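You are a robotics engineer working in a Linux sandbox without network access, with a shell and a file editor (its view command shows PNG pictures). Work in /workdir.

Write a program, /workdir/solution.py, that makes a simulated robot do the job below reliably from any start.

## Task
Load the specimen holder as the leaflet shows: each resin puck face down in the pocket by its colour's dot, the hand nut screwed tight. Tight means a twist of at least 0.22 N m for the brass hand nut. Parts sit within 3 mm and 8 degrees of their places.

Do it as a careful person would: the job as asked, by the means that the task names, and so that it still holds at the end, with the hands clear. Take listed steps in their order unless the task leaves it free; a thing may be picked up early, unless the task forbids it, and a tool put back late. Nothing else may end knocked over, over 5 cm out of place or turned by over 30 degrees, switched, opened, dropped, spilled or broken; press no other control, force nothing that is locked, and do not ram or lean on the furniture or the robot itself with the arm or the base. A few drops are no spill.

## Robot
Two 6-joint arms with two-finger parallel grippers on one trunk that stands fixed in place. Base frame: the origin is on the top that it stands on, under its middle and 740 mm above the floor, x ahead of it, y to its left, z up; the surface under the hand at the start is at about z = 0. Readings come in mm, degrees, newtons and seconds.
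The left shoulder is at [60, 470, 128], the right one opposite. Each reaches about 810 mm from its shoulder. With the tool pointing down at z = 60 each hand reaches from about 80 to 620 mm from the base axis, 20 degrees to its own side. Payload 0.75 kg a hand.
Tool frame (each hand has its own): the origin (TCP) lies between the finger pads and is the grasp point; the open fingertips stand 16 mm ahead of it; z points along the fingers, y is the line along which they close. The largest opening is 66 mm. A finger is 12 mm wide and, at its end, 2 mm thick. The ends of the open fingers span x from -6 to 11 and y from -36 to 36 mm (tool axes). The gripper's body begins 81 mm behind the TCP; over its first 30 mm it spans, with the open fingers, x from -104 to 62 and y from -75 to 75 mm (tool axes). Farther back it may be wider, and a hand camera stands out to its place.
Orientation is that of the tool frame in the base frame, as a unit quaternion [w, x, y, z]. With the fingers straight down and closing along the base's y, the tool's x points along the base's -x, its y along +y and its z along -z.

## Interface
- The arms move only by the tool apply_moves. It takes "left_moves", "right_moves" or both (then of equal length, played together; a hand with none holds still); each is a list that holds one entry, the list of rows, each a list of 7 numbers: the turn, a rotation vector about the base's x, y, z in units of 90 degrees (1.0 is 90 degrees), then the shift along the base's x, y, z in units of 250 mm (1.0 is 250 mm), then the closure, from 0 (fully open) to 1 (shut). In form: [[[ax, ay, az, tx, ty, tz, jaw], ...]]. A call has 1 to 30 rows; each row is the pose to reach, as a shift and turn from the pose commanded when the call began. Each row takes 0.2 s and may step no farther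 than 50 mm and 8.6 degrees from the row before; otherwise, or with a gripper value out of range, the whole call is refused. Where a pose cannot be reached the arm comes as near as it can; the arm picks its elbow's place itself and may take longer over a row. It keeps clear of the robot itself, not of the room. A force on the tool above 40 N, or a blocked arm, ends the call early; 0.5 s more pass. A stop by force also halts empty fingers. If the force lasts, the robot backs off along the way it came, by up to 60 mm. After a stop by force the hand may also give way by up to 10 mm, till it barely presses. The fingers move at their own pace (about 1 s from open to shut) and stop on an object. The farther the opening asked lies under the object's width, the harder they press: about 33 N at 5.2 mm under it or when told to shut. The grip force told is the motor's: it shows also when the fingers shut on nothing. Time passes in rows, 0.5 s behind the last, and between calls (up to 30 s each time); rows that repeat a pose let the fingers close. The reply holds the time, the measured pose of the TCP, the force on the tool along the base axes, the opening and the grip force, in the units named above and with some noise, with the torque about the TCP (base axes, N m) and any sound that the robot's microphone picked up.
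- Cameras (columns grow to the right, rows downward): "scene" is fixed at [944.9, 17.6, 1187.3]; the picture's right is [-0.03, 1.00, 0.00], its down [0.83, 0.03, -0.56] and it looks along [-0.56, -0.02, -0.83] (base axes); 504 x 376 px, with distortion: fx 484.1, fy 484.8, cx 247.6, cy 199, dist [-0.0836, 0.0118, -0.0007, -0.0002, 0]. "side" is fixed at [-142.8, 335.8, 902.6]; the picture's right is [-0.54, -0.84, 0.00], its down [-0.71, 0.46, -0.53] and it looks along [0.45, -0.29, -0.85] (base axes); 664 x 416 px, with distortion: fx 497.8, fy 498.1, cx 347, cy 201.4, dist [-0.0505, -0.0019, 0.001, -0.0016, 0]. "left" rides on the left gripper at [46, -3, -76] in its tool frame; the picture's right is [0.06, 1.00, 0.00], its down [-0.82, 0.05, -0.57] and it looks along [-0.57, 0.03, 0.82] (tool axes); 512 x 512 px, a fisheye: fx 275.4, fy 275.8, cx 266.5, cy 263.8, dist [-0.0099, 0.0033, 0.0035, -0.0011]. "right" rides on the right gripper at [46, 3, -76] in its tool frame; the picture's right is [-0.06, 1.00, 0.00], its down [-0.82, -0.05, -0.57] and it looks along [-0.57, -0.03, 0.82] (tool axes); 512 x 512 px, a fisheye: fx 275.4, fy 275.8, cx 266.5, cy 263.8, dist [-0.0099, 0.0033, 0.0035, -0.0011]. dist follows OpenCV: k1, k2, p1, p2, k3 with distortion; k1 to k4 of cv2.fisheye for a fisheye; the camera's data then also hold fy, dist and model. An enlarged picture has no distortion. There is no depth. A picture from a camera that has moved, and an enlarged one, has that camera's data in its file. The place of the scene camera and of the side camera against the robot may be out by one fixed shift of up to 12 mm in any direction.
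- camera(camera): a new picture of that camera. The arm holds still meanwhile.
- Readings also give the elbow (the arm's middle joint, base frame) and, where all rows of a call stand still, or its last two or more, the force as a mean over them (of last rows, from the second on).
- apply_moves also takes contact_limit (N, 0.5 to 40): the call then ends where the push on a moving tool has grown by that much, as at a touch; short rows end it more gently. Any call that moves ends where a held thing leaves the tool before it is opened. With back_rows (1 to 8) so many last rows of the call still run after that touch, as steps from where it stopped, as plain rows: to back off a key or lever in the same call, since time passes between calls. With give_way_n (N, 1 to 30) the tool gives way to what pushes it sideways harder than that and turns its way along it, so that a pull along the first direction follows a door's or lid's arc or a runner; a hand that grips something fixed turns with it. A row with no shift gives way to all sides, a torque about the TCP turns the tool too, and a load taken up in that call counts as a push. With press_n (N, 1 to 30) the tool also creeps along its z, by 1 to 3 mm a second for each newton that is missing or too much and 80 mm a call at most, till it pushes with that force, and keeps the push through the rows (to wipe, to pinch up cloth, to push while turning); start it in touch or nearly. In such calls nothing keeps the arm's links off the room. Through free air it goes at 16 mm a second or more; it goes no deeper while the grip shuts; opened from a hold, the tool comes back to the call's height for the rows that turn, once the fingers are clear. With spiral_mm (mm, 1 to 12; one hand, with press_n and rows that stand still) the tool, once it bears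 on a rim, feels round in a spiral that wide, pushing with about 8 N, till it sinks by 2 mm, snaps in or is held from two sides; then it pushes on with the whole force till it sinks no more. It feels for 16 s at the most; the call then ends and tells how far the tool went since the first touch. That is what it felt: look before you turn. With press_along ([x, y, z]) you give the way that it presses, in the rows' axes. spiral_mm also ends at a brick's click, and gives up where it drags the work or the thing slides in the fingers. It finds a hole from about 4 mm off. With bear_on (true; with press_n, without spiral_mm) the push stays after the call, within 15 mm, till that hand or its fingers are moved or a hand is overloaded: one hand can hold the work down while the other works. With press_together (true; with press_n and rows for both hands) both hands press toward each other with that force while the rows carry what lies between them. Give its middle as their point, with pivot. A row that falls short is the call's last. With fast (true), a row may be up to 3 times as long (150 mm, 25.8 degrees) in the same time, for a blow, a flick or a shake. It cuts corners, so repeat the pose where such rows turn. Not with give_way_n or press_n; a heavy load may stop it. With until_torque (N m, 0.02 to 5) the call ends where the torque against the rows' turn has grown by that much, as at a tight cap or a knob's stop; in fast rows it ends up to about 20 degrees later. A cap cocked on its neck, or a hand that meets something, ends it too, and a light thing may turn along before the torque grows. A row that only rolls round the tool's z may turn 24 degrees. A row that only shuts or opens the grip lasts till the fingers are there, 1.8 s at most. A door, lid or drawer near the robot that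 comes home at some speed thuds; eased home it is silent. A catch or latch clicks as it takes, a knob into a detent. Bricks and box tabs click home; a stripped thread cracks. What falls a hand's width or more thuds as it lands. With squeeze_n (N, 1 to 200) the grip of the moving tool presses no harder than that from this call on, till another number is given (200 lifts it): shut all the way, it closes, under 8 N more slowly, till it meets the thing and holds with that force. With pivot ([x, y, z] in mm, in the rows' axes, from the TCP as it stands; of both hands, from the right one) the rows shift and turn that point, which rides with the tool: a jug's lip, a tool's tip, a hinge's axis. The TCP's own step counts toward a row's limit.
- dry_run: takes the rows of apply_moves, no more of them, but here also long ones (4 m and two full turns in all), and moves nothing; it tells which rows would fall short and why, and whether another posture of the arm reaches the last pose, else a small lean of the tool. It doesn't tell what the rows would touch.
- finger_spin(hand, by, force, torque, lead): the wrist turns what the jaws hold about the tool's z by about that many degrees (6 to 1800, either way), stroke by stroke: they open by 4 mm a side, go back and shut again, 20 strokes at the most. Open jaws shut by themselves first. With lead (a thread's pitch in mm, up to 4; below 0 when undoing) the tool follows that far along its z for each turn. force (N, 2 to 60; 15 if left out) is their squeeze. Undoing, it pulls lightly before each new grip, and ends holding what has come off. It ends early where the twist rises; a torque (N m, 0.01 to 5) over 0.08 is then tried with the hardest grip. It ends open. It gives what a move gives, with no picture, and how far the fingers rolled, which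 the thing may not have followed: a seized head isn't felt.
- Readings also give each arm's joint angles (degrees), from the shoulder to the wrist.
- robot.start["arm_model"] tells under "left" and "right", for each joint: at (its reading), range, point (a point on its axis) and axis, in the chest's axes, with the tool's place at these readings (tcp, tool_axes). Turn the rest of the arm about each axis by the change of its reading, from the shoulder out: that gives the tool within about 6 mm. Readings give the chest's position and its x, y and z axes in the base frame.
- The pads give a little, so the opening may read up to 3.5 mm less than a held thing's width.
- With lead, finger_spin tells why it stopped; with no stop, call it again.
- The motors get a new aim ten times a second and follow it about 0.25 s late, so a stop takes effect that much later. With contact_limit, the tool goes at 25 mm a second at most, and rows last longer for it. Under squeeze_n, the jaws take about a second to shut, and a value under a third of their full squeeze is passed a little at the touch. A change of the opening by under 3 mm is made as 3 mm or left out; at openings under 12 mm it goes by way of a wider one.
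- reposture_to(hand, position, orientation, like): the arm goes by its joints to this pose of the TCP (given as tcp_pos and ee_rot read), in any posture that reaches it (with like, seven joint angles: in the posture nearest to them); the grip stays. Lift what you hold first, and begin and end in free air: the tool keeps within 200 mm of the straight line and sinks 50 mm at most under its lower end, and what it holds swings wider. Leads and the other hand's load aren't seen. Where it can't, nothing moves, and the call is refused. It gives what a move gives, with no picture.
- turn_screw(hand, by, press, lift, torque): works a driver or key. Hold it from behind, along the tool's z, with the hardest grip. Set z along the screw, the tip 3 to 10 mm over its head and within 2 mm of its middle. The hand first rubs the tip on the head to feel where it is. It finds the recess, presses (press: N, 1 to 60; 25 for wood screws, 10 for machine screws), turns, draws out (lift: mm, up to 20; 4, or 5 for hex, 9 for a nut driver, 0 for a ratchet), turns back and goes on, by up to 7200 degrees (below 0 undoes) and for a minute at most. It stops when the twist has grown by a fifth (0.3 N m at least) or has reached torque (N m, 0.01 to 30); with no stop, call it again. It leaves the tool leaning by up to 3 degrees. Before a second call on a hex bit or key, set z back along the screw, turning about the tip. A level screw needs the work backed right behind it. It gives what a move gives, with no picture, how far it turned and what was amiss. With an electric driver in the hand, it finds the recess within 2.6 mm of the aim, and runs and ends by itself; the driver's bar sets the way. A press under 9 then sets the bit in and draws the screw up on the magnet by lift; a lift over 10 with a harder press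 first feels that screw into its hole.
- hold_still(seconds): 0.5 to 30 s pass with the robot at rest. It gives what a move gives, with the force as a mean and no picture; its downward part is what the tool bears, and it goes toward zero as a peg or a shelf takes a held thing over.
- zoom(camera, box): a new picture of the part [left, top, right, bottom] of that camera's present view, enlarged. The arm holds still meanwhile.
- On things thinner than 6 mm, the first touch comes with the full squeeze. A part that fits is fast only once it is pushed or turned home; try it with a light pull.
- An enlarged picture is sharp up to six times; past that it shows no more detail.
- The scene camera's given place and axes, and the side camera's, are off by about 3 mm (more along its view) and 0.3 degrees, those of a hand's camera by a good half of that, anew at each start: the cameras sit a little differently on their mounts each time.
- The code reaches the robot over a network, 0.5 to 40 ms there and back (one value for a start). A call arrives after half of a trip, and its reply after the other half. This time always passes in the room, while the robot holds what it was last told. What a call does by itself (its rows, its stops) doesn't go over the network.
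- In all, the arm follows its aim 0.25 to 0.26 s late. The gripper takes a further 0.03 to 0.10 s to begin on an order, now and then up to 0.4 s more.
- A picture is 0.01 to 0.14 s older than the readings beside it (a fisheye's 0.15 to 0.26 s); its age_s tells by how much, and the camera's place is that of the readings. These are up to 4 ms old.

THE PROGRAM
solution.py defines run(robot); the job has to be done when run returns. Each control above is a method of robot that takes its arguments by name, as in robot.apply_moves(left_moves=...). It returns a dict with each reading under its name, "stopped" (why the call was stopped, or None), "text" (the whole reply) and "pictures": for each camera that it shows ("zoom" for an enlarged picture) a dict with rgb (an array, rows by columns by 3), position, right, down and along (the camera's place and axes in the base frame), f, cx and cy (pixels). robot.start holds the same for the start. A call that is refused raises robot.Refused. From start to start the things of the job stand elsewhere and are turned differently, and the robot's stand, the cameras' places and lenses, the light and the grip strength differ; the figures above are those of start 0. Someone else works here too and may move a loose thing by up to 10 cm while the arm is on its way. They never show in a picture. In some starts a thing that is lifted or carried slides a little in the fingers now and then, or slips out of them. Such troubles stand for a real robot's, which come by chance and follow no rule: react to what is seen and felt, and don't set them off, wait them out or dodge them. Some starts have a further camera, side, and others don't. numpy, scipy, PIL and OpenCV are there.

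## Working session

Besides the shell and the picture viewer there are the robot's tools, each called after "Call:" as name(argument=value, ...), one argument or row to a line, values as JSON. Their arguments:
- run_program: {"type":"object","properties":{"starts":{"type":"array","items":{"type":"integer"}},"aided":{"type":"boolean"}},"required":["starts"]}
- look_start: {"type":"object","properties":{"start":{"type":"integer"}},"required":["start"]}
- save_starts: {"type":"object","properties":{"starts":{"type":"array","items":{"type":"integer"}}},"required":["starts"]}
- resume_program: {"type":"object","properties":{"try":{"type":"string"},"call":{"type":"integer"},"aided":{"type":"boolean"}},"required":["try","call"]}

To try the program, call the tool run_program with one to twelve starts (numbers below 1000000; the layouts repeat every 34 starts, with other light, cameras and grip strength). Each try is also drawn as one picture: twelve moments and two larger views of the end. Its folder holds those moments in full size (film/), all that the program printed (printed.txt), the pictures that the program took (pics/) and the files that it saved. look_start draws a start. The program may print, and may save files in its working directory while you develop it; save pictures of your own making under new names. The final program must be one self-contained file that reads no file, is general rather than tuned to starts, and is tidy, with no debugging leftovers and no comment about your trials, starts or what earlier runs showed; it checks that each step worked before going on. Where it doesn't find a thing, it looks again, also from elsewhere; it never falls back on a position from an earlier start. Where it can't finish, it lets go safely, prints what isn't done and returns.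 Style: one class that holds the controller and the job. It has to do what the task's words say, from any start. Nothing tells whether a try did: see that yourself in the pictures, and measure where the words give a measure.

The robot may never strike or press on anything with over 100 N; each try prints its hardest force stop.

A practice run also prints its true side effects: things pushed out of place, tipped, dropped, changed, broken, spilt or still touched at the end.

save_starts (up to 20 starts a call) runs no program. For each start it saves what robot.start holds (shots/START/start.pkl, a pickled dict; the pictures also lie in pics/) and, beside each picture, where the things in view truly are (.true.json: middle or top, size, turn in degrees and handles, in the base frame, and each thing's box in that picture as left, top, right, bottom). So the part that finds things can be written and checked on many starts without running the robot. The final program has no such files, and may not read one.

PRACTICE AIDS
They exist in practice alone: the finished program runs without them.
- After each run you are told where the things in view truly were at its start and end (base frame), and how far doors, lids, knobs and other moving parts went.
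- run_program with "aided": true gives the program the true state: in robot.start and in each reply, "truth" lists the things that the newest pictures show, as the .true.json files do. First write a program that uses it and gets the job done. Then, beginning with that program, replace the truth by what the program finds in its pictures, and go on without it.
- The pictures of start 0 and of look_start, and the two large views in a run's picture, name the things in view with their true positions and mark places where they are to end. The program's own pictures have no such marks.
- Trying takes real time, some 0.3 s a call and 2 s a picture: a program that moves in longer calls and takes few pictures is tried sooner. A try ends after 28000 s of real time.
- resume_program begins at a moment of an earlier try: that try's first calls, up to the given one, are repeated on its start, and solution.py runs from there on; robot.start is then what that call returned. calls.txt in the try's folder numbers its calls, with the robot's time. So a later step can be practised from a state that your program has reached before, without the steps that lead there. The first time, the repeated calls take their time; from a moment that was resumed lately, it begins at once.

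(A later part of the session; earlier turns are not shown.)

View /workdir/v/a.png

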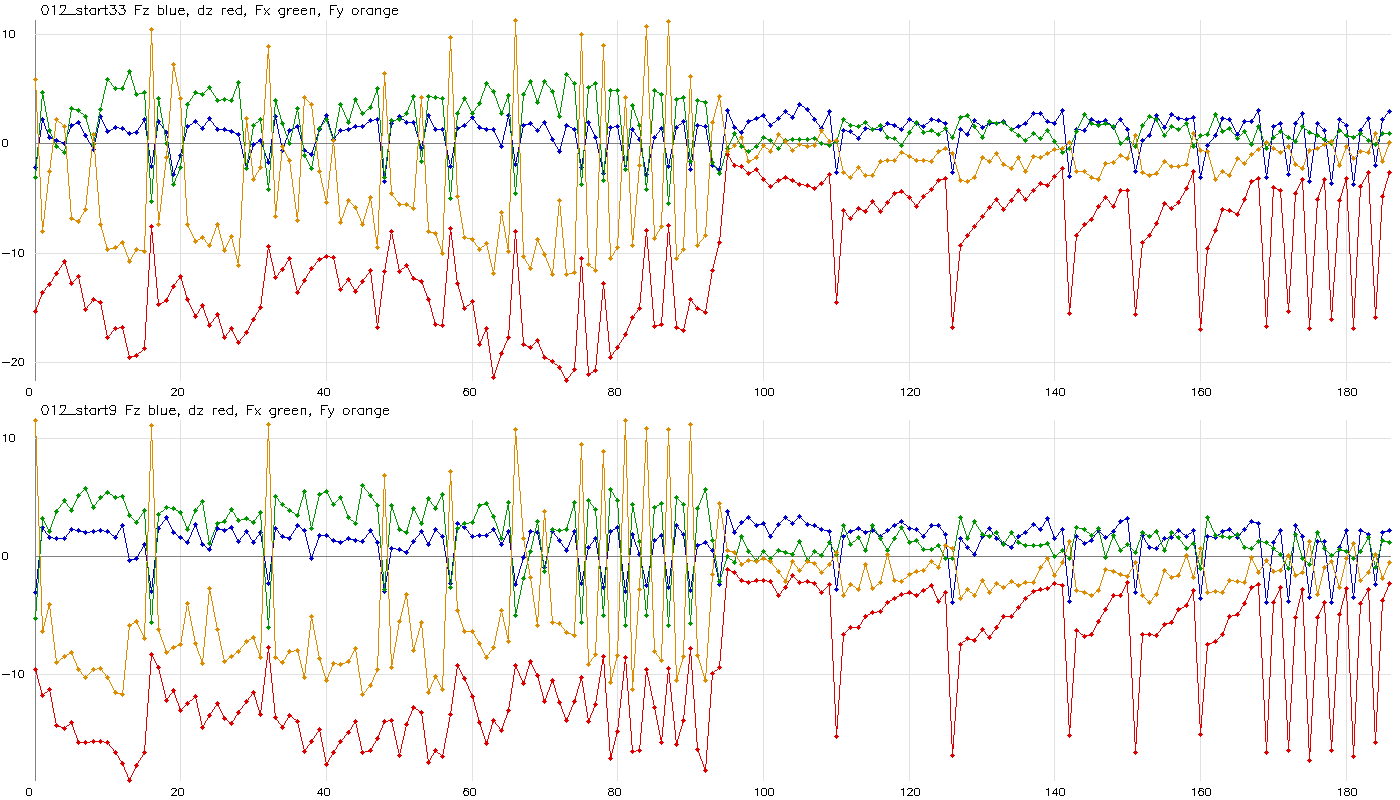

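```bash
cd /workdir; ls; wc -l src/*.py dev/*.py tools/*.py
```

```text
dev
pics
runs
shots
solution.py
src
start0
tools
v
   140 src/a_geometry.py
   137 src/b_shapes.py
   165 src/c_pictures.py
    79 src/d_class.py
   151 src/e_fit.py
   154 src/e_gind.py
    92 src/f_motion.py
    75 dev/base.py
    65 dev/calib.py
    11 dev/calib2.py
    33 dev/calib3.py
    59 dev/dims.py
    42 dev/off.py
   918 dev/prog.py
    18 dev/t1.py
    16 dev/t10.py
    33 dev/t2.py
    21 dev/t3.py
    19 dev/t4.py
    10 dev/t5.py
     8 dev/t6.py
    19 dev/t7.py
    26 dev/t8.py
    10 dev/t9.py
    82 dev/vis.py
    12 dev/wrap.py
     2 tools/build.py
    14 tools/mont.py
    16 tools/plot.py
     8 tools/truth.py
  2435 total
```

```bash
cd /workdir; cat src/a_geometry.py src/b_shapes.py
```

```text
"""Load the specimen holder: pocket disc, six pucks, three pins, pressure plate, hand nut.

The hand cameras first survey the bench, which also calibrates both arms against the large
parts. Each part is then looked at closely, stood upright if need be, gripped, measured in the
fingers, lowered into its place and checked. Lengths are in mm and angles in degrees; poses are
4 x 4 matrices in the base frame, and twists are (x, y, z, turn x, turn y, turn z).
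"""
from types import SimpleNamespace as Record

import cv2
import numpy as np
from numpy.linalg import inv, norm
from scipy.ndimage import gaussian_filter1d
from scipy.optimize import least_squares, linear_sum_assignment
from scipy.spatial import ConvexHull
from scipy.spatial.transform import Rotation


# ------------------------------------------------------------------ poses

def shift(x=0.0, y=0.0, z=0.0):
    x, y, z = np.broadcast_arrays(x, y, z)
    pose = np.tile(np.eye(4), x.shape + (1, 1))
    pose[..., :3, 3] = np.stack([x, y, z], -1)
    return pose


def turn(axis, degrees):
    angle = np.radians(degrees)
    i, j = {"x": (1, 2), "y": (2, 0), "z": (0, 1)}[axis]
    pose = np.tile(np.eye(4), np.shape(angle) + (1, 1))
    pose[..., i, i] = pose[..., j, j] = np.cos(angle)
    pose[..., j, i] = np.sin(angle)
    pose[..., i, j] = -np.sin(angle)
    return pose


def pose_of(rotation, position):
    pose = shift(*position)
    pose[:3, :3] = rotation.as_matrix()
    return pose


def from_twist(twist):
    return pose_of(Rotation.from_rotvec(np.radians(twist[3:])), twist[:3])


def to_twist(pose):
    return np.concatenate([pose[..., :3, 3], Rotation.from_matrix(pose[..., :3, :3]).as_rotvec(degrees=True)], -1)


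def twisted(pose, twist, middle):
    """The pose after a twist in its own axes about the given point."""
    return pose @ shift(*middle) @ from_twist(twist) @ shift(*-middle)


def carry(pose, points):
    return np.asarray(points, float) @ np.swapaxes(pose[..., :3, :3], -1, -2) + pose[..., None, :3, 3]


def unit(vectors):
    return vectors / (norm(vectors, axis=-1, keepdims=True) + 1e-12)


def polar(radius, degrees):
    return radius * np.stack([np.cos(np.radians(degrees)), np.sin(np.radians(degrees))], -1)


def bearing(vector):
    return np.degrees(np.arctan2(vector[..., 1], vector[..., 0]))


def wrap(degrees, period=360.0):
    return (degrees + period / 2) % period - period / 2


def eased(count):
    """So many shares of a way, from just after its start to its end, slow at both ends."""
    part = np.arange(1, count + 1) / count
    return part * part * (3 - 2 * part)


def yaw_of(pose):
    return np.degrees(np.arctan2(pose[..., 1, 0] - pose[..., 0, 1], pose[..., 0, 0] + pose[..., 1, 1]))


def tilt_of(pose):
    return np.degrees(np.arccos(np.clip(pose[..., 2, 2], -1, 1)))


# ------------------------------------------------------------------ the arms

HANDS = ("left", "right")
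SIDE = {"left": 1, "right": -1}
OTHER = {"left": "right", "right": "left"}
SHOULDER = {hand: np.array([60.0, 470.0 * side, 128.0]) for hand, side in SIDE.items()}
UPPER_ARM, ELBOW_OFFSET, FOREARM, WRIST_TO_TCP = 300.0, 60.0, 300.0, 200.0
DOWN = turn("y", 180)
FULL_OPENING = 66.0

# Sections of a finger in the tool frame: z, least x, most x, inner face, outer face.
FINGER = np.array([[16, 0, 10, -1.3, 1], [0, -6, 12, 0, 8], [-38, -21, 20, 4, 24],
                   [-52, -27, 28, 5.5, 26], [-74, -27, 30, 6.5, 28]], float)


def forward(hand, joints):
    """Tool pose for the joint angles (base, shoulder, elbow, forearm roll, wrist, tool roll)."""
    q = np.moveaxis(joints, -1, 0)
    return (shift(*SHOULDER[hand]) @ turn("z", q[0]) @ turn("y", q[1])
            @ shift(ELBOW_OFFSET, 0, UPPER_ARM) @ turn("y", q[2]) @ shift(z=FOREARM)
            @ turn("z", q[3]) @ turn("y", q[4]) @ turn("z", q[5]) @ shift(z=WRIST_TO_TCP))


def inverse(hand, pose):
    """Elbow-up joint angles for tool poses; beyond its reach the arm comes out stretched."""
    wrist = pose[..., :3, 3] - WRIST_TO_TCP * pose[..., :3, 2] - SHOULDER[hand]
    upper, offset = np.hypot(UPPER_ARM, ELBOW_OFFSET), np.arctan2(ELBOW_OFFSET, UPPER_ARM)
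    cosine = ((wrist ** 2).sum(-1) - upper ** 2 - FOREARM ** 2) / (2 * upper * FOREARM)
    bend = np.arccos(np.clip(cosine, -1, 1))
    slope = (np.arctan2(norm(wrist[..., :2], axis=-1), wrist[..., 2])
             - np.arctan2(FOREARM * np.sin(bend), upper + FOREARM * np.cos(bend)))
    base, shoulder, elbow = bearing(wrist), np.degrees(slope - offset), np.degrees(bend + offset)
    rest = turn("y", -shoulder - elbow) @ turn("z", -base) @ pose
    roll = np.degrees(np.arctan2(rest[..., 2, 1], -rest[..., 2, 0]))
    return np.stack([base, shoulder, elbow, bearing(rest[..., :3, 2]), tilt_of(rest), roll], -1)


def friction_lag(joints):
    """How far each joint stays from its command while its angle grows, and while it shrinks."""
    upper, fore = np.radians(joints[..., 1]), np.radians(joints[..., 1] + joints[..., 2])
    lever = UPPER_ARM * np.sin(upper) + ELBOW_OFFSET * np.cos(upper) + FOREARM * np.sin(fore)
    lag = np.tile([[-0.15, 0.1, 0.03, -0.28, -0.27, -0.22], [0.15, 0, 0.95, 0.28, 0.22, 0.22]],
                  lever.shape + (1, 1))
    lag[..., 1, 1] = np.maximum(0.0045 * lever - 0.25, 0.4)
    return lag


def finger_corners(opening, side):
    return np.array([[x, side * (opening / 2 + y), z] for z, x0, x1, inner, outer in FINGER
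                     for x in (x0, x1) for y in (inner, outer)])


# ------------------------------------------------------------------ the things

def rim(radius, z, at=(0, 0), half=(0, 0)):
    """Corners of a level circle or, with half sides, of a rectangle with round corners."""
    around = polar(1.0, np.arange(3.75, 360, 7.5))
    flat = np.add(at, radius * around + np.sign(around) * half)
    return np.column_stack([flat, np.full(len(flat), float(z))])


def solid(profile, at=(0, 0), half=(0, 0)):
    """A convex piece of a thing, given by (radius, z) pairs."""
    radii, heights = np.transpose(profile)
    return Record(at=np.array(at, float), half=np.array(half, float), radius=radii.max(),
                  low=heights.min(), high=heights.max(),
                  cloud=np.vstack([rim(radius, z, at, half) for radius, z in profile]))


def trace(corners, step):
    """Evenly spaced points along a closed polygon, each with its tangent."""
    closed = np.vstack([corners, corners[:1]])
    sides = np.diff(closed, axis=0)
    run = np.r_[0, np.cumsum(norm(sides, axis=1))]
    count = max(10, int(run[-1] / step))
    places = (np.arange(count) + 0.5) * run[-1] / count
    index = np.searchsorted(run, places) - 1
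    tangents = unit(sides[index])
    return np.hstack([closed[index] + tangents * (places - run[index])[:, None], tangents])


def shape(solids, above=(), below=(), holes=(), step=1.5, period=None):
    """A thing's solids, the lines that show from above and from below, and its through holes."""
    above = list(above) + [rim(radius, high, at) for at, radius, _, high in holes]
    lines = [np.vstack([np.zeros((0, 6))] + [trace(line, step) for line in side]) for side in (above, below)]
    bores = [Record(at=at, radius=radius, depth=high - low, edges=trace(rim(radius, low, at), step))
             for at, radius, low, high in holes if radius > 5]
    cloud = np.vstack([piece.cloud for piece in solids])
    return Record(solids=solids, above=lines[0], below=lines[1], bores=bores, step=step, period=period,
                  cloud=cloud, reach=norm(cloud, axis=1).max(),
                  middle=np.array([0, 0, (solids[0].low + solids[0].high) / 2]))


POCKETS = polar(52, np.arange(0, 360, 60))
DOTS = polar(74, np.arange(0, 360, 60))
PIN_HOLES = polar(64, np.array([30, 150, 270]))
DOWEL = polar(68, 90)
BOARD_TOP, BASE_TOP, DOWEL_TOP, STUD_TOP = 18.0, 12.0, 28.2, 75.0
DISC_TOP, PUCK_HEIGHT, SPIGOT, PIN_HEIGHT, PLATE_HEIGHT = 10.0, 24.0, 9.0, 40.0, 20.0

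SHAPES = {
    "base": shape([solid([(12, 0.6), (12, 11.2)], half=(73, 73)),
                   solid([(4.8, BASE_TOP), (4.8, 73), (4, STUD_TOP)]),
                   solid([(2.8, BASE_TOP), (2.8, 22), (1.3, DOWEL_TOP)], DOWEL)],
                  [rim(4, STUD_TOP)], step=4, period=90),
    "disc": shape([solid([(80, 0), (80, 9.5)]), solid([(14.9, 10.5), (14.9, 22)])],
                  [rim(79.8, 9.7), rim(14.3, 22), rim(5.3, 22.5)] + [rim(4.7, 10.1, at) for at in DOTS],
                  holes=[(at, 15.7, 0.2, 9.1) for at in POCKETS] + [(at, 4.3, 0, 9.3) for at in PIN_HOLES]
                  + [(DOWEL, 3.4, 0, 9.4)], step=4, period=60),
    "plate": shape([solid([(76, 0.75), (76, 5.25)]), solid([(14.8, 6.4), (14.8, 19.2)])],
                   [rim(14.2, 19.4), rim(5.4, 19.5)],
                   holes=[(at, 8, 0.9, 5.1) for at in POCKETS] + [(at, 6.55, 0.9, 5.1) for at in PIN_HOLES],
                   step=4, period=60),
    "board": shape([solid([(8, 0), (8, BOARD_TOP)], half=(102, 117))],
                   [rim(8, BOARD_TOP, half=(102, 117))], step=8, period=180),
    "leaflet": shape([solid([(1, -25), (1, 0)], (152, 0), (152, 220))]),
    "puck": shape([solid([(14.2, 0), (15, 0.8), (15, PUCK_HEIGHT - 0.8), (14.2, PUCK_HEIGHT)])],
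                  [rim(14.6, PUCK_HEIGHT - 0.4)], [rim(14.6, 0.4)]),
    "pin": shape([solid([(6, SPIGOT), (6, 35), (3.5, PIN_HEIGHT)]), solid([(2.8, 0), (3.9, 1.5), (3.9, SPIGOT)])],
                 [rim(3.5, PIN_HEIGHT)], step=1),
    "nut": shape([solid([(17.7, 4), (17.7, 16)]), solid([(13, 0), (13, 4)])],
                 [rim(17.3, 16), rim(5, 16)], [rim(13, 0), rim(5, 0)]),
}

# How a small part may rest: its slant, the span of headings, and how many of these are fitted.
POSTURES = {"puck": ((0, 1, 1), (45, 360, 4), (90, 180, 4)), "pin": ((0, 1, 1), (45, 360, 1), (90, 360, 1)),
            "nut": ((0, 1, 1), (30, 360, 1), (60, 360, 1), (90, 180, 1))}


def lining(form, offset):
    """Points that lie by the offset outside of a small part's main solid; below zero is inside."""
    body = form.solids[0]
    side = [rim(body.radius + offset, z)[::4] for z in np.linspace(body.low + 3, body.high - 3, 3)]
    return np.vstack(side + [rim(0.6 * body.radius, z)[::8] for z in (body.low - 1.5 * offset, body.high + 1.5 * offset)])


def flipped(form, pose):
    return twisted(pose, np.array([0, 0, 0, 180, 0, 0]), form.middle)


def distance(solids, points):
    """Signed distance of points, given in a thing's frame, from its solids."""
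    least = np.inf
    for piece in solids:
        aside = norm(np.maximum(abs(points[..., :2] - piece.at) - piece.half, 0), axis=-1) - piece.radius
        along = np.maximum(piece.low - points[..., 2], points[..., 2] - piece.high)
        least = np.minimum(least, np.hypot(np.maximum(aside, 0), np.maximum(along, 0))
                           + np.minimum(np.maximum(aside, along), 0))
    return least


def outline(piece, eye, step):
    """Points and tangents of a solid's silhouette as seen from the eye, in the thing's frame."""
    rays = piece.cloud - eye
    ahead = unit(rays.mean(0))
    right = unit(np.cross(ahead, np.eye(3)[np.argmin(abs(ahead))]))
    flat = rays @ np.column_stack([right, np.cross(ahead, right)]) / np.maximum(rays @ ahead, 1)[:, None]
    return trace(piece.cloud[cv2.convexHull(np.float32(flat * 1e3), returnPoints=False)[:, 0]], step)


def behind(solids, points, eye, margin):
    """Which points the solids, grown by the margin, hide from the eye; all in the thing's frame."""
    rays = eye - points
    rays[abs(rays[:, 2]) < 1e-6, 2] = 1e-6
    hidden = np.zeros(len(points), bool)
    for piece in solids:
        ends = (np.array([[piece.low - margin], [piece.high + margin]]) - points[:, 2]) / rays[:, 2]
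        first, last = np.maximum(ends.min(0), 0), np.minimum(ends.max(0), 1)
        start = points[:, :2] - piece.at
        nearest = -(start * rays[:, :2]).sum(1) / ((rays[:, :2] ** 2).sum(1) + 1e-9)
        flat = start + np.minimum(np.maximum(nearest, first), last)[:, None] * rays[:, :2]
        gap = norm(np.maximum(abs(flat) - piece.half, 0), axis=1) - piece.radius
        hidden |= (first < last) & (gap < margin)
    return hidden


def edges_of(form, eye):
    """The edges of a shape that the eye sees when nothing else is in the way."""
    edges = np.vstack([outline(piece, eye, form.step) for piece in form.solids]
                      + [form.above[form.above[:, 2] < eye[2] - 8], form.below[form.below[:, 2] > eye[2] + 8]])
    found = [edges[~behind(form.solids, edges[:, :3], eye, -0.95)]]
    for bore in form.bores:
        rays = eye - bore.edges[:, :3]
        mouth = bore.edges[:, :3] + rays * bore.depth / np.maximum(rays[:, 2:], 1)
        found.append(bore.edges[(norm(mouth[:, :2] - bore.at, axis=1) < bore.radius - 1)
                                & ~behind(form.solids[1:], mouth, eye, 0)])
    return np.vstack(found)
```

```bash
cd /workdir; cat src/c_pictures.py src/d_class.py src/e_fit.py
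```

```text
# ------------------------------------------------------------------ pictures

def lens_of(picture):
    return Record(focal=np.array([picture["f"], picture.get("fy", picture["f"])]),
                  centre=np.array([picture["cx"], picture["cy"]]),
                  fisheye=np.r_[picture["dist"][::-1], 1] if picture.get("model") == "fisheye" else None)


def to_pixels(view, points):
    """Pixels of points given in the camera's frame."""
    if view.fisheye is None:
        flat = points[..., :2] / np.maximum(points[..., 2:], 1e-3)
    else:
        radius = np.hypot(points[..., 0], points[..., 1]) + 1e-9
        angle = np.arctan2(radius, points[..., 2])
        flat = points[..., :2] * (angle * np.polyval(view.fisheye, angle ** 2) / radius)[..., None]
    return flat * view.focal + view.centre


def to_rays(view, pixels):
    """Unit rays of pixels, in the camera's frame."""
    flat = (pixels - view.centre) / view.focal
    if view.fisheye is None:
        return unit(np.concatenate([flat, np.ones_like(flat[..., :1])], -1))
    angle = radius = norm(flat, axis=-1, keepdims=True)
    for _ in range(3):
        angle = radius / np.polyval(view.fisheye, angle ** 2)
    return np.concatenate([unit(flat) * np.sin(angle), np.cos(angle)], -1)


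def sample(image, pixels):
    """The image's values at any array of pixels, zero outside of it."""
    flat = np.float32(np.clip(pixels, -9, 9999)).reshape(-1, 2)
    padded = np.vstack([flat, np.zeros((1024 - len(flat) % 1024, 2), np.float32)])
    values = cv2.remap(image, padded.reshape(-1, 1024, 2), None, cv2.INTER_LINEAR)
    return values.reshape(len(padded), -1)[:len(flat)].reshape(pixels.shape[:-1] + image.shape[2:])


TONE_AXES = np.float32([[1 / 3, 1 / 3, 1 / 3], [1, -1, 0], [0.5, 0.5, -1]])


def tone_of(rgb):
    """Log brightness, red against green and yellow against blue."""
    return np.log(np.float32(rgb) + 25) @ TONE_AXES.T


# Each colour's hue in the plane of the two colour tones, and how strong it is at the least.
HUES = {"red": (28, 0.25), "yellow": (79, 0.35), "green": (173, 0.12), "blue": (-120, 0.22), "brass": (74, 0.27)}
COLOURS = ("red", "yellow", "green", "blue", "black", "white")


def ramp(value, low, high):
    return np.clip((value - low) / (high - low), 0, 1)


def likeness(tone, colour):
    """How well tones, taken against the table's, suit a colour: from 0 to 1."""
    if colour in HUES:
        hue, least = HUES[colour]
        along, across = tone[..., 1:] @ polar(1, hue), tone[..., 1:] @ polar(1, hue + 90)
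        return ramp(along, least, 1.6 * least) * np.exp(-0.5 * (across / (0.05 + 0.12 * abs(along))) ** 2)
    grey = np.exp(-0.5 * (norm(np.maximum(tone[..., 1:], -0.4 * tone[..., 1:]), axis=-1) / 0.1) ** 2)
    return grey * (ramp(tone[..., 0], -0.55, -1.0) if colour == "black" else ramp(tone[..., 0], -0.3, 0.25))


def clear_pixels(view, opening):
    """Mask of the picture without the fingers, the gripper's body and the dark corners."""
    height, width = view.rgb.shape[:2]
    grid = np.stack(np.meshgrid(np.arange(0.5, width, 2), np.arange(0.5, height, 2)), -1)
    rays = to_rays(view, grid)
    clear = (rays[..., 2] > 0.5) & (rays[..., 1] < 0.68)
    rays = rays @ view.mount[:3, :3].T
    for side in (-1, 1):
        faces = ConvexHull(finger_corners(opening, side)).equations
        slope = rays @ faces[:, :3].T
        crossing = (1.5 - faces[:, 3] - faces[:, :3] @ view.mount[:3, 3]) / (slope + 1e-12)
        enter = np.where(slope < 0, crossing, 0).max(-1)
        clear &= enter > np.where(slope > 0, crossing, np.inf).min(-1)
    clear = cv2.resize(np.uint8(clear), (width, height), interpolation=cv2.INTER_NEAREST)
    return 255 * cv2.erode(clear, np.ones((5, 5), np.uint8), borderValue=0)


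def is_clear(view, pixels):
    return sample(view.clear, pixels) > 250


def project_edges(view, pose, edges):
    """Pixels and picture normals of edges, for a thing's pose in the camera's frame."""
    points = carry(pose, edges[:, :3])
    pixels = to_pixels(view, points)
    along = unit(to_pixels(view, points + 0.2 * edges[:, 3:] @ pose[:3, :3].T) - pixels)
    return pixels, along[:, ::-1] * [1, -1]


def probe(view, pixels, normals, reach):
    """Offset to the likeliest edge within reach along each normal, and that edge's strength."""
    width = max(0.9, reach / 7)
    count = int(2 * reach / width) + 4
    offsets = np.arange(-count, count + 1) * width / 2
    line = pixels[:, None] + offsets[:, None] * normals[:, None]
    aside = 1.5 * width * normals[:, None, ::-1] * [1, -1]
    profile = sum(np.float32(sample(view.rgb, line + k * aside)) for k in (-1, 0, 1)) / 3 + 25
    profile = profile / profile.mean(1, keepdims=True) @ TONE_AXES.T
    strength = 5 * norm(gaussian_filter1d(profile, 2, axis=1, order=1, mode="nearest"), axis=2)
    left, middle, right = strength[:, :-2], strength[:, 1:-1], strength[:, 2:]
    peaks = middle * ((middle >= left) & (middle > right) & (abs(offsets[1:-1]) <= reach))
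    best = np.argmax(peaks * np.exp(-2 * (offsets[1:-1] / reach) ** 2), axis=1)
    at = np.arange(len(best)), best
    fine = (left[at] - right[at]) / np.minimum(left[at] - 2 * middle[at] + right[at], -1e-9)
    return offsets[1:-1][best] + np.clip(fine, -1, 1) * width / 4, peaks[at]


def pixel_slopes(view, pose, points, normals, middle):
    """How far the points move along their normals for a twist of the thing about its middle."""
    seen = carry(pose, points)
    pixels = to_pixels(view, seen)
    push = np.column_stack([((to_pixels(view, seen + 0.01 * pose[:3, k]) - pixels) * normals).sum(1)
                            for k in range(3)]) / 0.01
    return np.hstack([push, np.radians(np.cross(points - middle, push))])


def line_field(tone, clear):
    """Each pixel's edge direction as a doubled angle, with a length that saturates."""
    dx, dy = (cv2.Sobel(tone, cv2.CV_32F, k, 1 - k, scale=1 / 8) for k in (1, 0))
    field = np.dstack([(dx * dx - dy * dy).sum(2), 2 * (dx * dy).sum(2)])
    size = np.sqrt(norm(field, axis=2, keepdims=True)) + 1e-6
    inner = cv2.erode(np.uint8(clear), np.ones((3, 3), np.uint8))
    return field / (size * (size + 0.025)) * inner[..., None]


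def stencil(edges, yaw, cell):
    """Level edges, turned by yaw, as a sparse line field."""
    rotation = turn("z", yaw)[:2, :2]
    places = np.rint(edges[:, :2] @ rotation.T / cell).astype(int)
    half = int(norm(edges[:, :2], axis=1).max() / cell) + 2
    image = np.zeros((2 * half + 1, 2 * half + 1, 2), np.float32)
    np.add.at(image, (places[:, 1] + half, places[:, 0] + half), -polar(1, 2 * (bearing(edges[:, 3:]) + yaw)))
    return image / len(edges)


def level_grid(low, high, z, cell):
    """Points of a level rectangle; columns run along x and rows along y."""
    x, y = np.meshgrid(np.arange(low[0], high[0], cell), np.arange(low[1], high[1], cell))
    return np.dstack([x, y, np.full_like(x, z)]).astype(float)


def blob_map(image, radius):
    """By how much each spot of about this radius stands out above all that lies around it."""
    image = cv2.GaussianBlur(image, (0, 0), 0.35 * radius)
    half = int(radius + 4)
    ring = cv2.circle(np.zeros((2 * half + 1,) * 2, np.float32), (half, half), half, 1)
    mean, square = (cv2.filter2D(image ** power, -1, ring / ring.sum()) for power in (1, 2))
    return image - mean - 0.7 * np.sqrt(np.maximum(square - mean ** 2, 0))


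def peaks_of(score, count, apart):
    """Row and column of the highest peaks that lie at least so many cells apart."""
    score, found = np.float32(score), []
    for _ in range(count):
        row, column = np.unravel_index(np.argmax(score), score.shape)
        found.append((row, column))
        score = cv2.circle(score.copy(), (int(column), int(row)), int(apart), -1e9, -1)
    return found


# ------------------------------------------------------------------ the controller and the job

BENCH = np.array([[100.0, -500.0], [540.0, 500.0]])
LARGE = {"base": 0.0, "disc": BOARD_TOP, "plate": BOARD_TOP}

# Spread of an arm's unknown errors: joint zeros, the camera's seat, the foot's height and tilt.
ERROR_SPREAD = np.array([0.8, 0.6, 0.6, 2.5, 2.5, 2.5, 1.2, 1.2, 1.8, 0.15, 0.15, 0.15, 1, 0.25, 0.25])


# Survey poses of the left hand, mirrored for the right: x, y, z, yaw, lean ahead, lean aside.
SURVEY = [(340, 240, 215, 0, -10, 0), (400, 270, 180, 50, -15, 0), (330, 170, 130, -25, 10, 15),
          (330, 30, 190, -40, -5, 0), (290, 50, 170, -120, 5, 0), (230, 210, 190, -135, -15, 0),
          (260, 310, 170, -80, 0, 0), (330, 330, 200, 20, 10, 0)]
REST = {hand: shift(270, 440 * side, 250) @ DOWN for hand, side in SIDE.items()}


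class Setback(Exception):
    """A step that did not work out this time."""


class Loader:
    def __init__(self, robot):
        self.robot = robot
        self.reading = robot.start
        self.things = {}
        self.arms = {}
        for hand in HANDS:
            picture = robot.start["pictures"][hand]
            self.arms[hand] = Record(
                mount=inv(self.read_pose(hand)) @ self.picture_pose(picture), lens=lens_of(picture),
                size=len(picture["rgb"]), white=np.zeros(3, np.float32), error=np.zeros(len(ERROR_SPREAD)),
                lag=np.zeros((2, 6)), command=None, closure=0.0, held=None, grip=None)

    # -------------------------------------------------------------- where the hands and cameras are

    def read_pose(self, hand):
        w, x, y, z = self.reading[hand + "_ee_rot"]
        return pose_of(Rotation.from_quat([x, y, z, w]), self.reading[hand + "_tcp_pos"])

    @staticmethod
    def picture_pose(picture):
        axes = np.column_stack([picture["right"], picture["down"], picture["along"]])
        return pose_of(Rotation.from_matrix(axes), picture["position"])

    def stand(self, hand):
        """Where the arm's foot truly is against where it is meant to be."""
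        z, roll, pitch = self.arms[hand].error[12:]
        return twisted(np.eye(4), np.array([0, 0, z, roll, pitch, 0]), SHOULDER[hand])

    def true_pose(self, hand, joints):
        return self.stand(hand) @ forward(hand, joints + self.arms[hand].error[:6])

    def joints_for(self, hand, pose):
        """The joint readings at which the tool truly has this pose."""
        return inverse(hand, inv(self.stand(hand)) @ pose) - self.arms[hand].error[:6]

    def joints(self, hand):
        return inverse(hand, self.read_pose(hand))

    def tool(self, hand):
        return self.true_pose(hand, self.joints(hand))

    def camera_seat(self, hand):
        return self.arms[hand].mount @ from_twist(self.arms[hand].error[6:12])

    def eye(self, view):
        return self.true_pose(view.hand, view.joints) @ self.camera_seat(view.hand)

    def make_view(self, hand, picture):
        tool = self.picture_pose(picture) @ inv(self.arms[hand].mount)
        view = Record(hand=hand, rgb=picture["rgb"], joints=inverse(hand, tool),
                      mount=self.camera_seat(hand), **vars(lens_of(picture)))
        view.clear = clear_pixels(view, self.reading[hand + "_opening"])
        return view

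    def pixels(self, view, points):
        return to_pixels(view, carry(inv(self.eye(view)), points))

    # -------------------------------------------------------------- fitting shapes to pictures

    def hidden(self, points, eye, but):
        """Which points the known things hide from the eye."""
        hidden = np.zeros(len(points), bool)
        for name, thing in self.things.items():
            if name != but:
                back = inv(thing.pose)
                hidden |= behind(thing.form.solids, carry(back, points), carry(back, [eye])[0], thing.margin)
        return hidden

    def measure(self, name, form, pose, view, reach):
        """Offsets in mm from the shape's visible edges to the edges in one view."""
        eye = self.eye(view)
        seen = inv(eye) @ pose
        origin = inv(seen)[:3, 3]
        edges = edges_of(form, origin)
        total = len(edges)
        pixels, normals = project_edges(view, seen, edges)
        keep = is_clear(view, pixels) & ~self.hidden(carry(pose, edges[:, :3]), eye[:3, 3], name)
        if keep.sum() < 8:
            return None
        points, pixels, normals = edges[keep, :3], pixels[keep], normals[keep]
        scale = view.focal[0] / np.median(norm(points - origin, axis=1))
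        offsets, strength = probe(view, pixels, normals, max(2.0, reach * scale))
        return Record(offsets=offsets / scale, trust=strength ** 2 / (strength ** 2 + 0.05 ** 2),
                      slopes=pixel_slopes(view, seen, points, normals, form.middle) / scale,
                      noise=np.hypot(0.5 / scale, 0.15), reach=max(2.0 / scale, reach),
                      share=len(points) / total, pixels=pixels)

    def fit(self, name, form, pose, views, spread, reaches, slack=0.5):
        """Pull a pose onto the edges in the views.

        The spread tells how far each part of the pose may be off, and the slack how far each
        view's own place may be. Gives the pose, the share of edges that agree and how much of
        the shape was in sight.
        """
        weights = np.r_[spread, np.full(3 * len(views), slack)] ** -2.0
        state = np.zeros(len(weights))
        for reach in reaches:
            now = twisted(pose, state[:6], form.middle)
            seen = [(k, self.measure(name, form, now @ shift(*state[6 + 3 * k:9 + 3 * k]), view, reach))
                    for k, view in enumerate(views)]
            seen = [(k, edges) for k, edges in seen if edges]
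            if not seen:
                return Record(pose=pose, quality=0.0, share=0.0)
            slopes = np.vstack([np.hstack([e.slopes, np.kron(np.eye(len(views))[k], e.slopes[:, :3])])
                                for k, e in seen])
            offsets = np.concatenate([e.offsets for _, e in seen])
            trust = np.concatenate([e.trust for _, e in seen])
            noise, span, worth = np.vstack([np.tile([e.noise, e.reach, 30 * e.share / len(e.offsets)],
                                                    (len(e.offsets), 1)) for _, e in seen]).T
            step = np.zeros(len(state))
            for width in (span / 2, span / 3, span / 4, span / 4):
                weight = worth * trust / noise ** 2 / (1 + ((offsets - slopes @ step) / width) ** 2) ** 2
                information = (slopes.T * weight) @ slopes
                step = np.linalg.solve(information + np.diag(weights),
                                       (slopes.T * weight) @ offsets - weights * state)
            state += step
        agree = trust * (abs(offsets - slopes @ step) < 1.8 * noise)
        return Record(pose=twisted(pose, state[:6], form.middle), quality=np.average(agree, weights=worth),
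                      share=sum(e.share for _, e in seen), information=information[:6, :6])

    def plan_view(self, view, grid, steep=0.55):
        """Tones of the grid's points in a view, and which of them it shows steeply from above."""
        eye = self.eye(view)
        pixels = to_pixels(view, carry(inv(eye), grid))
        shown = is_clear(view, pixels) & (unit(eye[:3, 3] - grid)[..., 2] > steep)
        return tone_of(sample(view.rgb, pixels)) - self.arms[view.hand].white, shown

    def match_level(self, form, views, area, foot, yaws, sizes=(1,), count=1, apart=40):
        """Likely poses of a large flat thing that has its middle within the area."""
        body, cell = form.solids[0], 2.0
        edges = np.vstack([trace(rim(body.radius, body.high, half=body.half), form.step),
                           form.above[abs(form.above[:, 2] - body.high) < 1]])
        border = body.radius + norm(body.half) + 10
        grid = level_grid(area[0] - border, area[1] + border, foot + body.high, cell)
        plans = [self.plan_view(view, grid) for view in views]
        field = sum(line_field(*plan) for plan in plans) / np.maximum(sum(c for _, c in plans), 1)[..., None]
        field = cv2.GaussianBlur(np.float32(field), (0, 0), 1.3)
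        best, turned = np.full(grid.shape[:2], -1.0), np.zeros(grid.shape[:2])
        for yaw in yaws:
            for size in sizes:
                pattern = stencil(edges, yaw, cell / size)
                half = len(pattern) // 2
                score = cv2.matchTemplate(np.pad(field, [(half, half)] * 2 + [(0, 0)]), pattern, cv2.TM_CCORR)
                turned[score > best] = yaw
                best = np.maximum(best, score)
        best[((grid[..., :2] < area[0]) | (grid[..., :2] > area[1])).any(-1)] = -1
        return [shift(*grid[at][:2], foot) @ turn("z", turned[at]) for at in peaks_of(best, count, apart / cell)]

    # -------------------------------------------------------------- calibration

    def sight(self, name, view, search):
        """A large part's pose in one camera's frame, however wrong that camera's place is."""
        form = SHAPES[name]
        if name not in self.things:
            guesses = self.match_level(form, [view], BENCH + [[80, 100], [-80, -100]], LARGE[name],
                                       np.arange(0, form.period, 5), (0.94, 1, 1.06), count=2)
        elif search:
            pose = self.things[name].pose
            guesses = self.match_level(form, [view], pose[:2, 3] + np.array([[-55], [55]]), LARGE[name],
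                                       yaw_of(pose) + np.arange(-8, 9, 4), (0.95, 1, 1.05))
        else:
            guesses = [self.things[name].pose]
        reaches = (8, 8, 6, 5, 4, 3, 2, 1.5, 1) if search else (4, 3, 2, 1.5, 1)
        fits = [self.fit(name, form, guess, [view], [20, 20, 20, 6, 6, 6], reaches, 0.01) for guess in guesses]
        best = max(fits, key=lambda fit: fit.quality * min(fit.share, 0.7))
        steep = unit(self.eye(view)[:3, 3] - best.pose[:3, 3])[2] > 0.65
        if best.quality < 0.6 or best.share < 0.6 or tilt_of(best.pose) > 12 or not steep:
            return None
        if name not in self.things:
            self.add(name, name, shift(*best.pose[:2, 3], LARGE[name]) @ turn("z", yaw_of(best.pose)))
        spread = inv(best.information + 1e-3 * np.eye(6)) + np.diag([0.3, 0.3, 0.3, 0.15, 0.15, 0.1]) ** 2
        return Record(name=name, view=view, seen=inv(self.eye(view)) @ best.pose,
                      whiten=np.linalg.cholesky(inv(spread)).T)

    def calibrate(self, sightings):
        """Find the arms' errors and the large parts' places that explain all the sightings."""
        sightings = sorted(sightings, key=lambda s: s.view.hand)
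        names = sorted({s.name for s in sightings})
        joints = [np.reshape([s.view.joints for s in sightings if s.view.hand == hand], (-1, 6)) for hand in HANDS]
        which = [names.index(s.name) for s in sightings]
        middles = np.array([shift(*SHAPES[s.name].middle) for s in sightings])
        periods = np.array([SHAPES[s.name].period for s in sightings])
        seen, whiten = np.array([s.seen for s in sightings]), np.array([s.whiten for s in sightings])

        def residuals(values):
            errors, places = np.split(values.copy(), [2 * len(ERROR_SPREAD)])
            errors, (x, y, z, yaw) = errors.reshape(2, -1), places.reshape(-1, 4).T
            poses = shift(x, y, z) @ turn("z", yaw)
            for name, pose in zip(names, poses):
                self.things[name].pose = pose
            for hand, error in zip(HANDS, errors):
                self.arms[hand].error = error
            found = np.concatenate([self.true_pose(hand, q) @ self.camera_seat(hand)
                                    for hand, q in zip(HANDS, joints)]) @ seen
            apart = yaw_of(found) - yaw[which]
            alike = poses[which] @ turn("z", apart - wrap(apart, periods))
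            miss = np.einsum("kij,kj->ki", whiten, to_twist(inv(found @ middles) @ alike @ middles))
            miss /= (1 + (miss ** 2).sum(1, keepdims=True) / 16) ** 0.4
            return np.r_[(errors / ERROR_SPREAD).ravel(), miss.ravel(),
                         np.arcsinh(5 * (z - [LARGE[name] for name in names]))]

        start = np.concatenate([self.arms[hand].error for hand in HANDS]
                               + [np.r_[self.things[n].pose[:3, 3], yaw_of(self.things[n].pose)] for n in names])
        residuals(least_squares(residuals, start, method="lm", ftol=1e-3, max_nfev=8 * len(start)).x)

    def add(self, name, kind, pose):
        self.things[name] = Record(kind=kind, form=SHAPES[kind], pose=pose, margin=-0.5)
```

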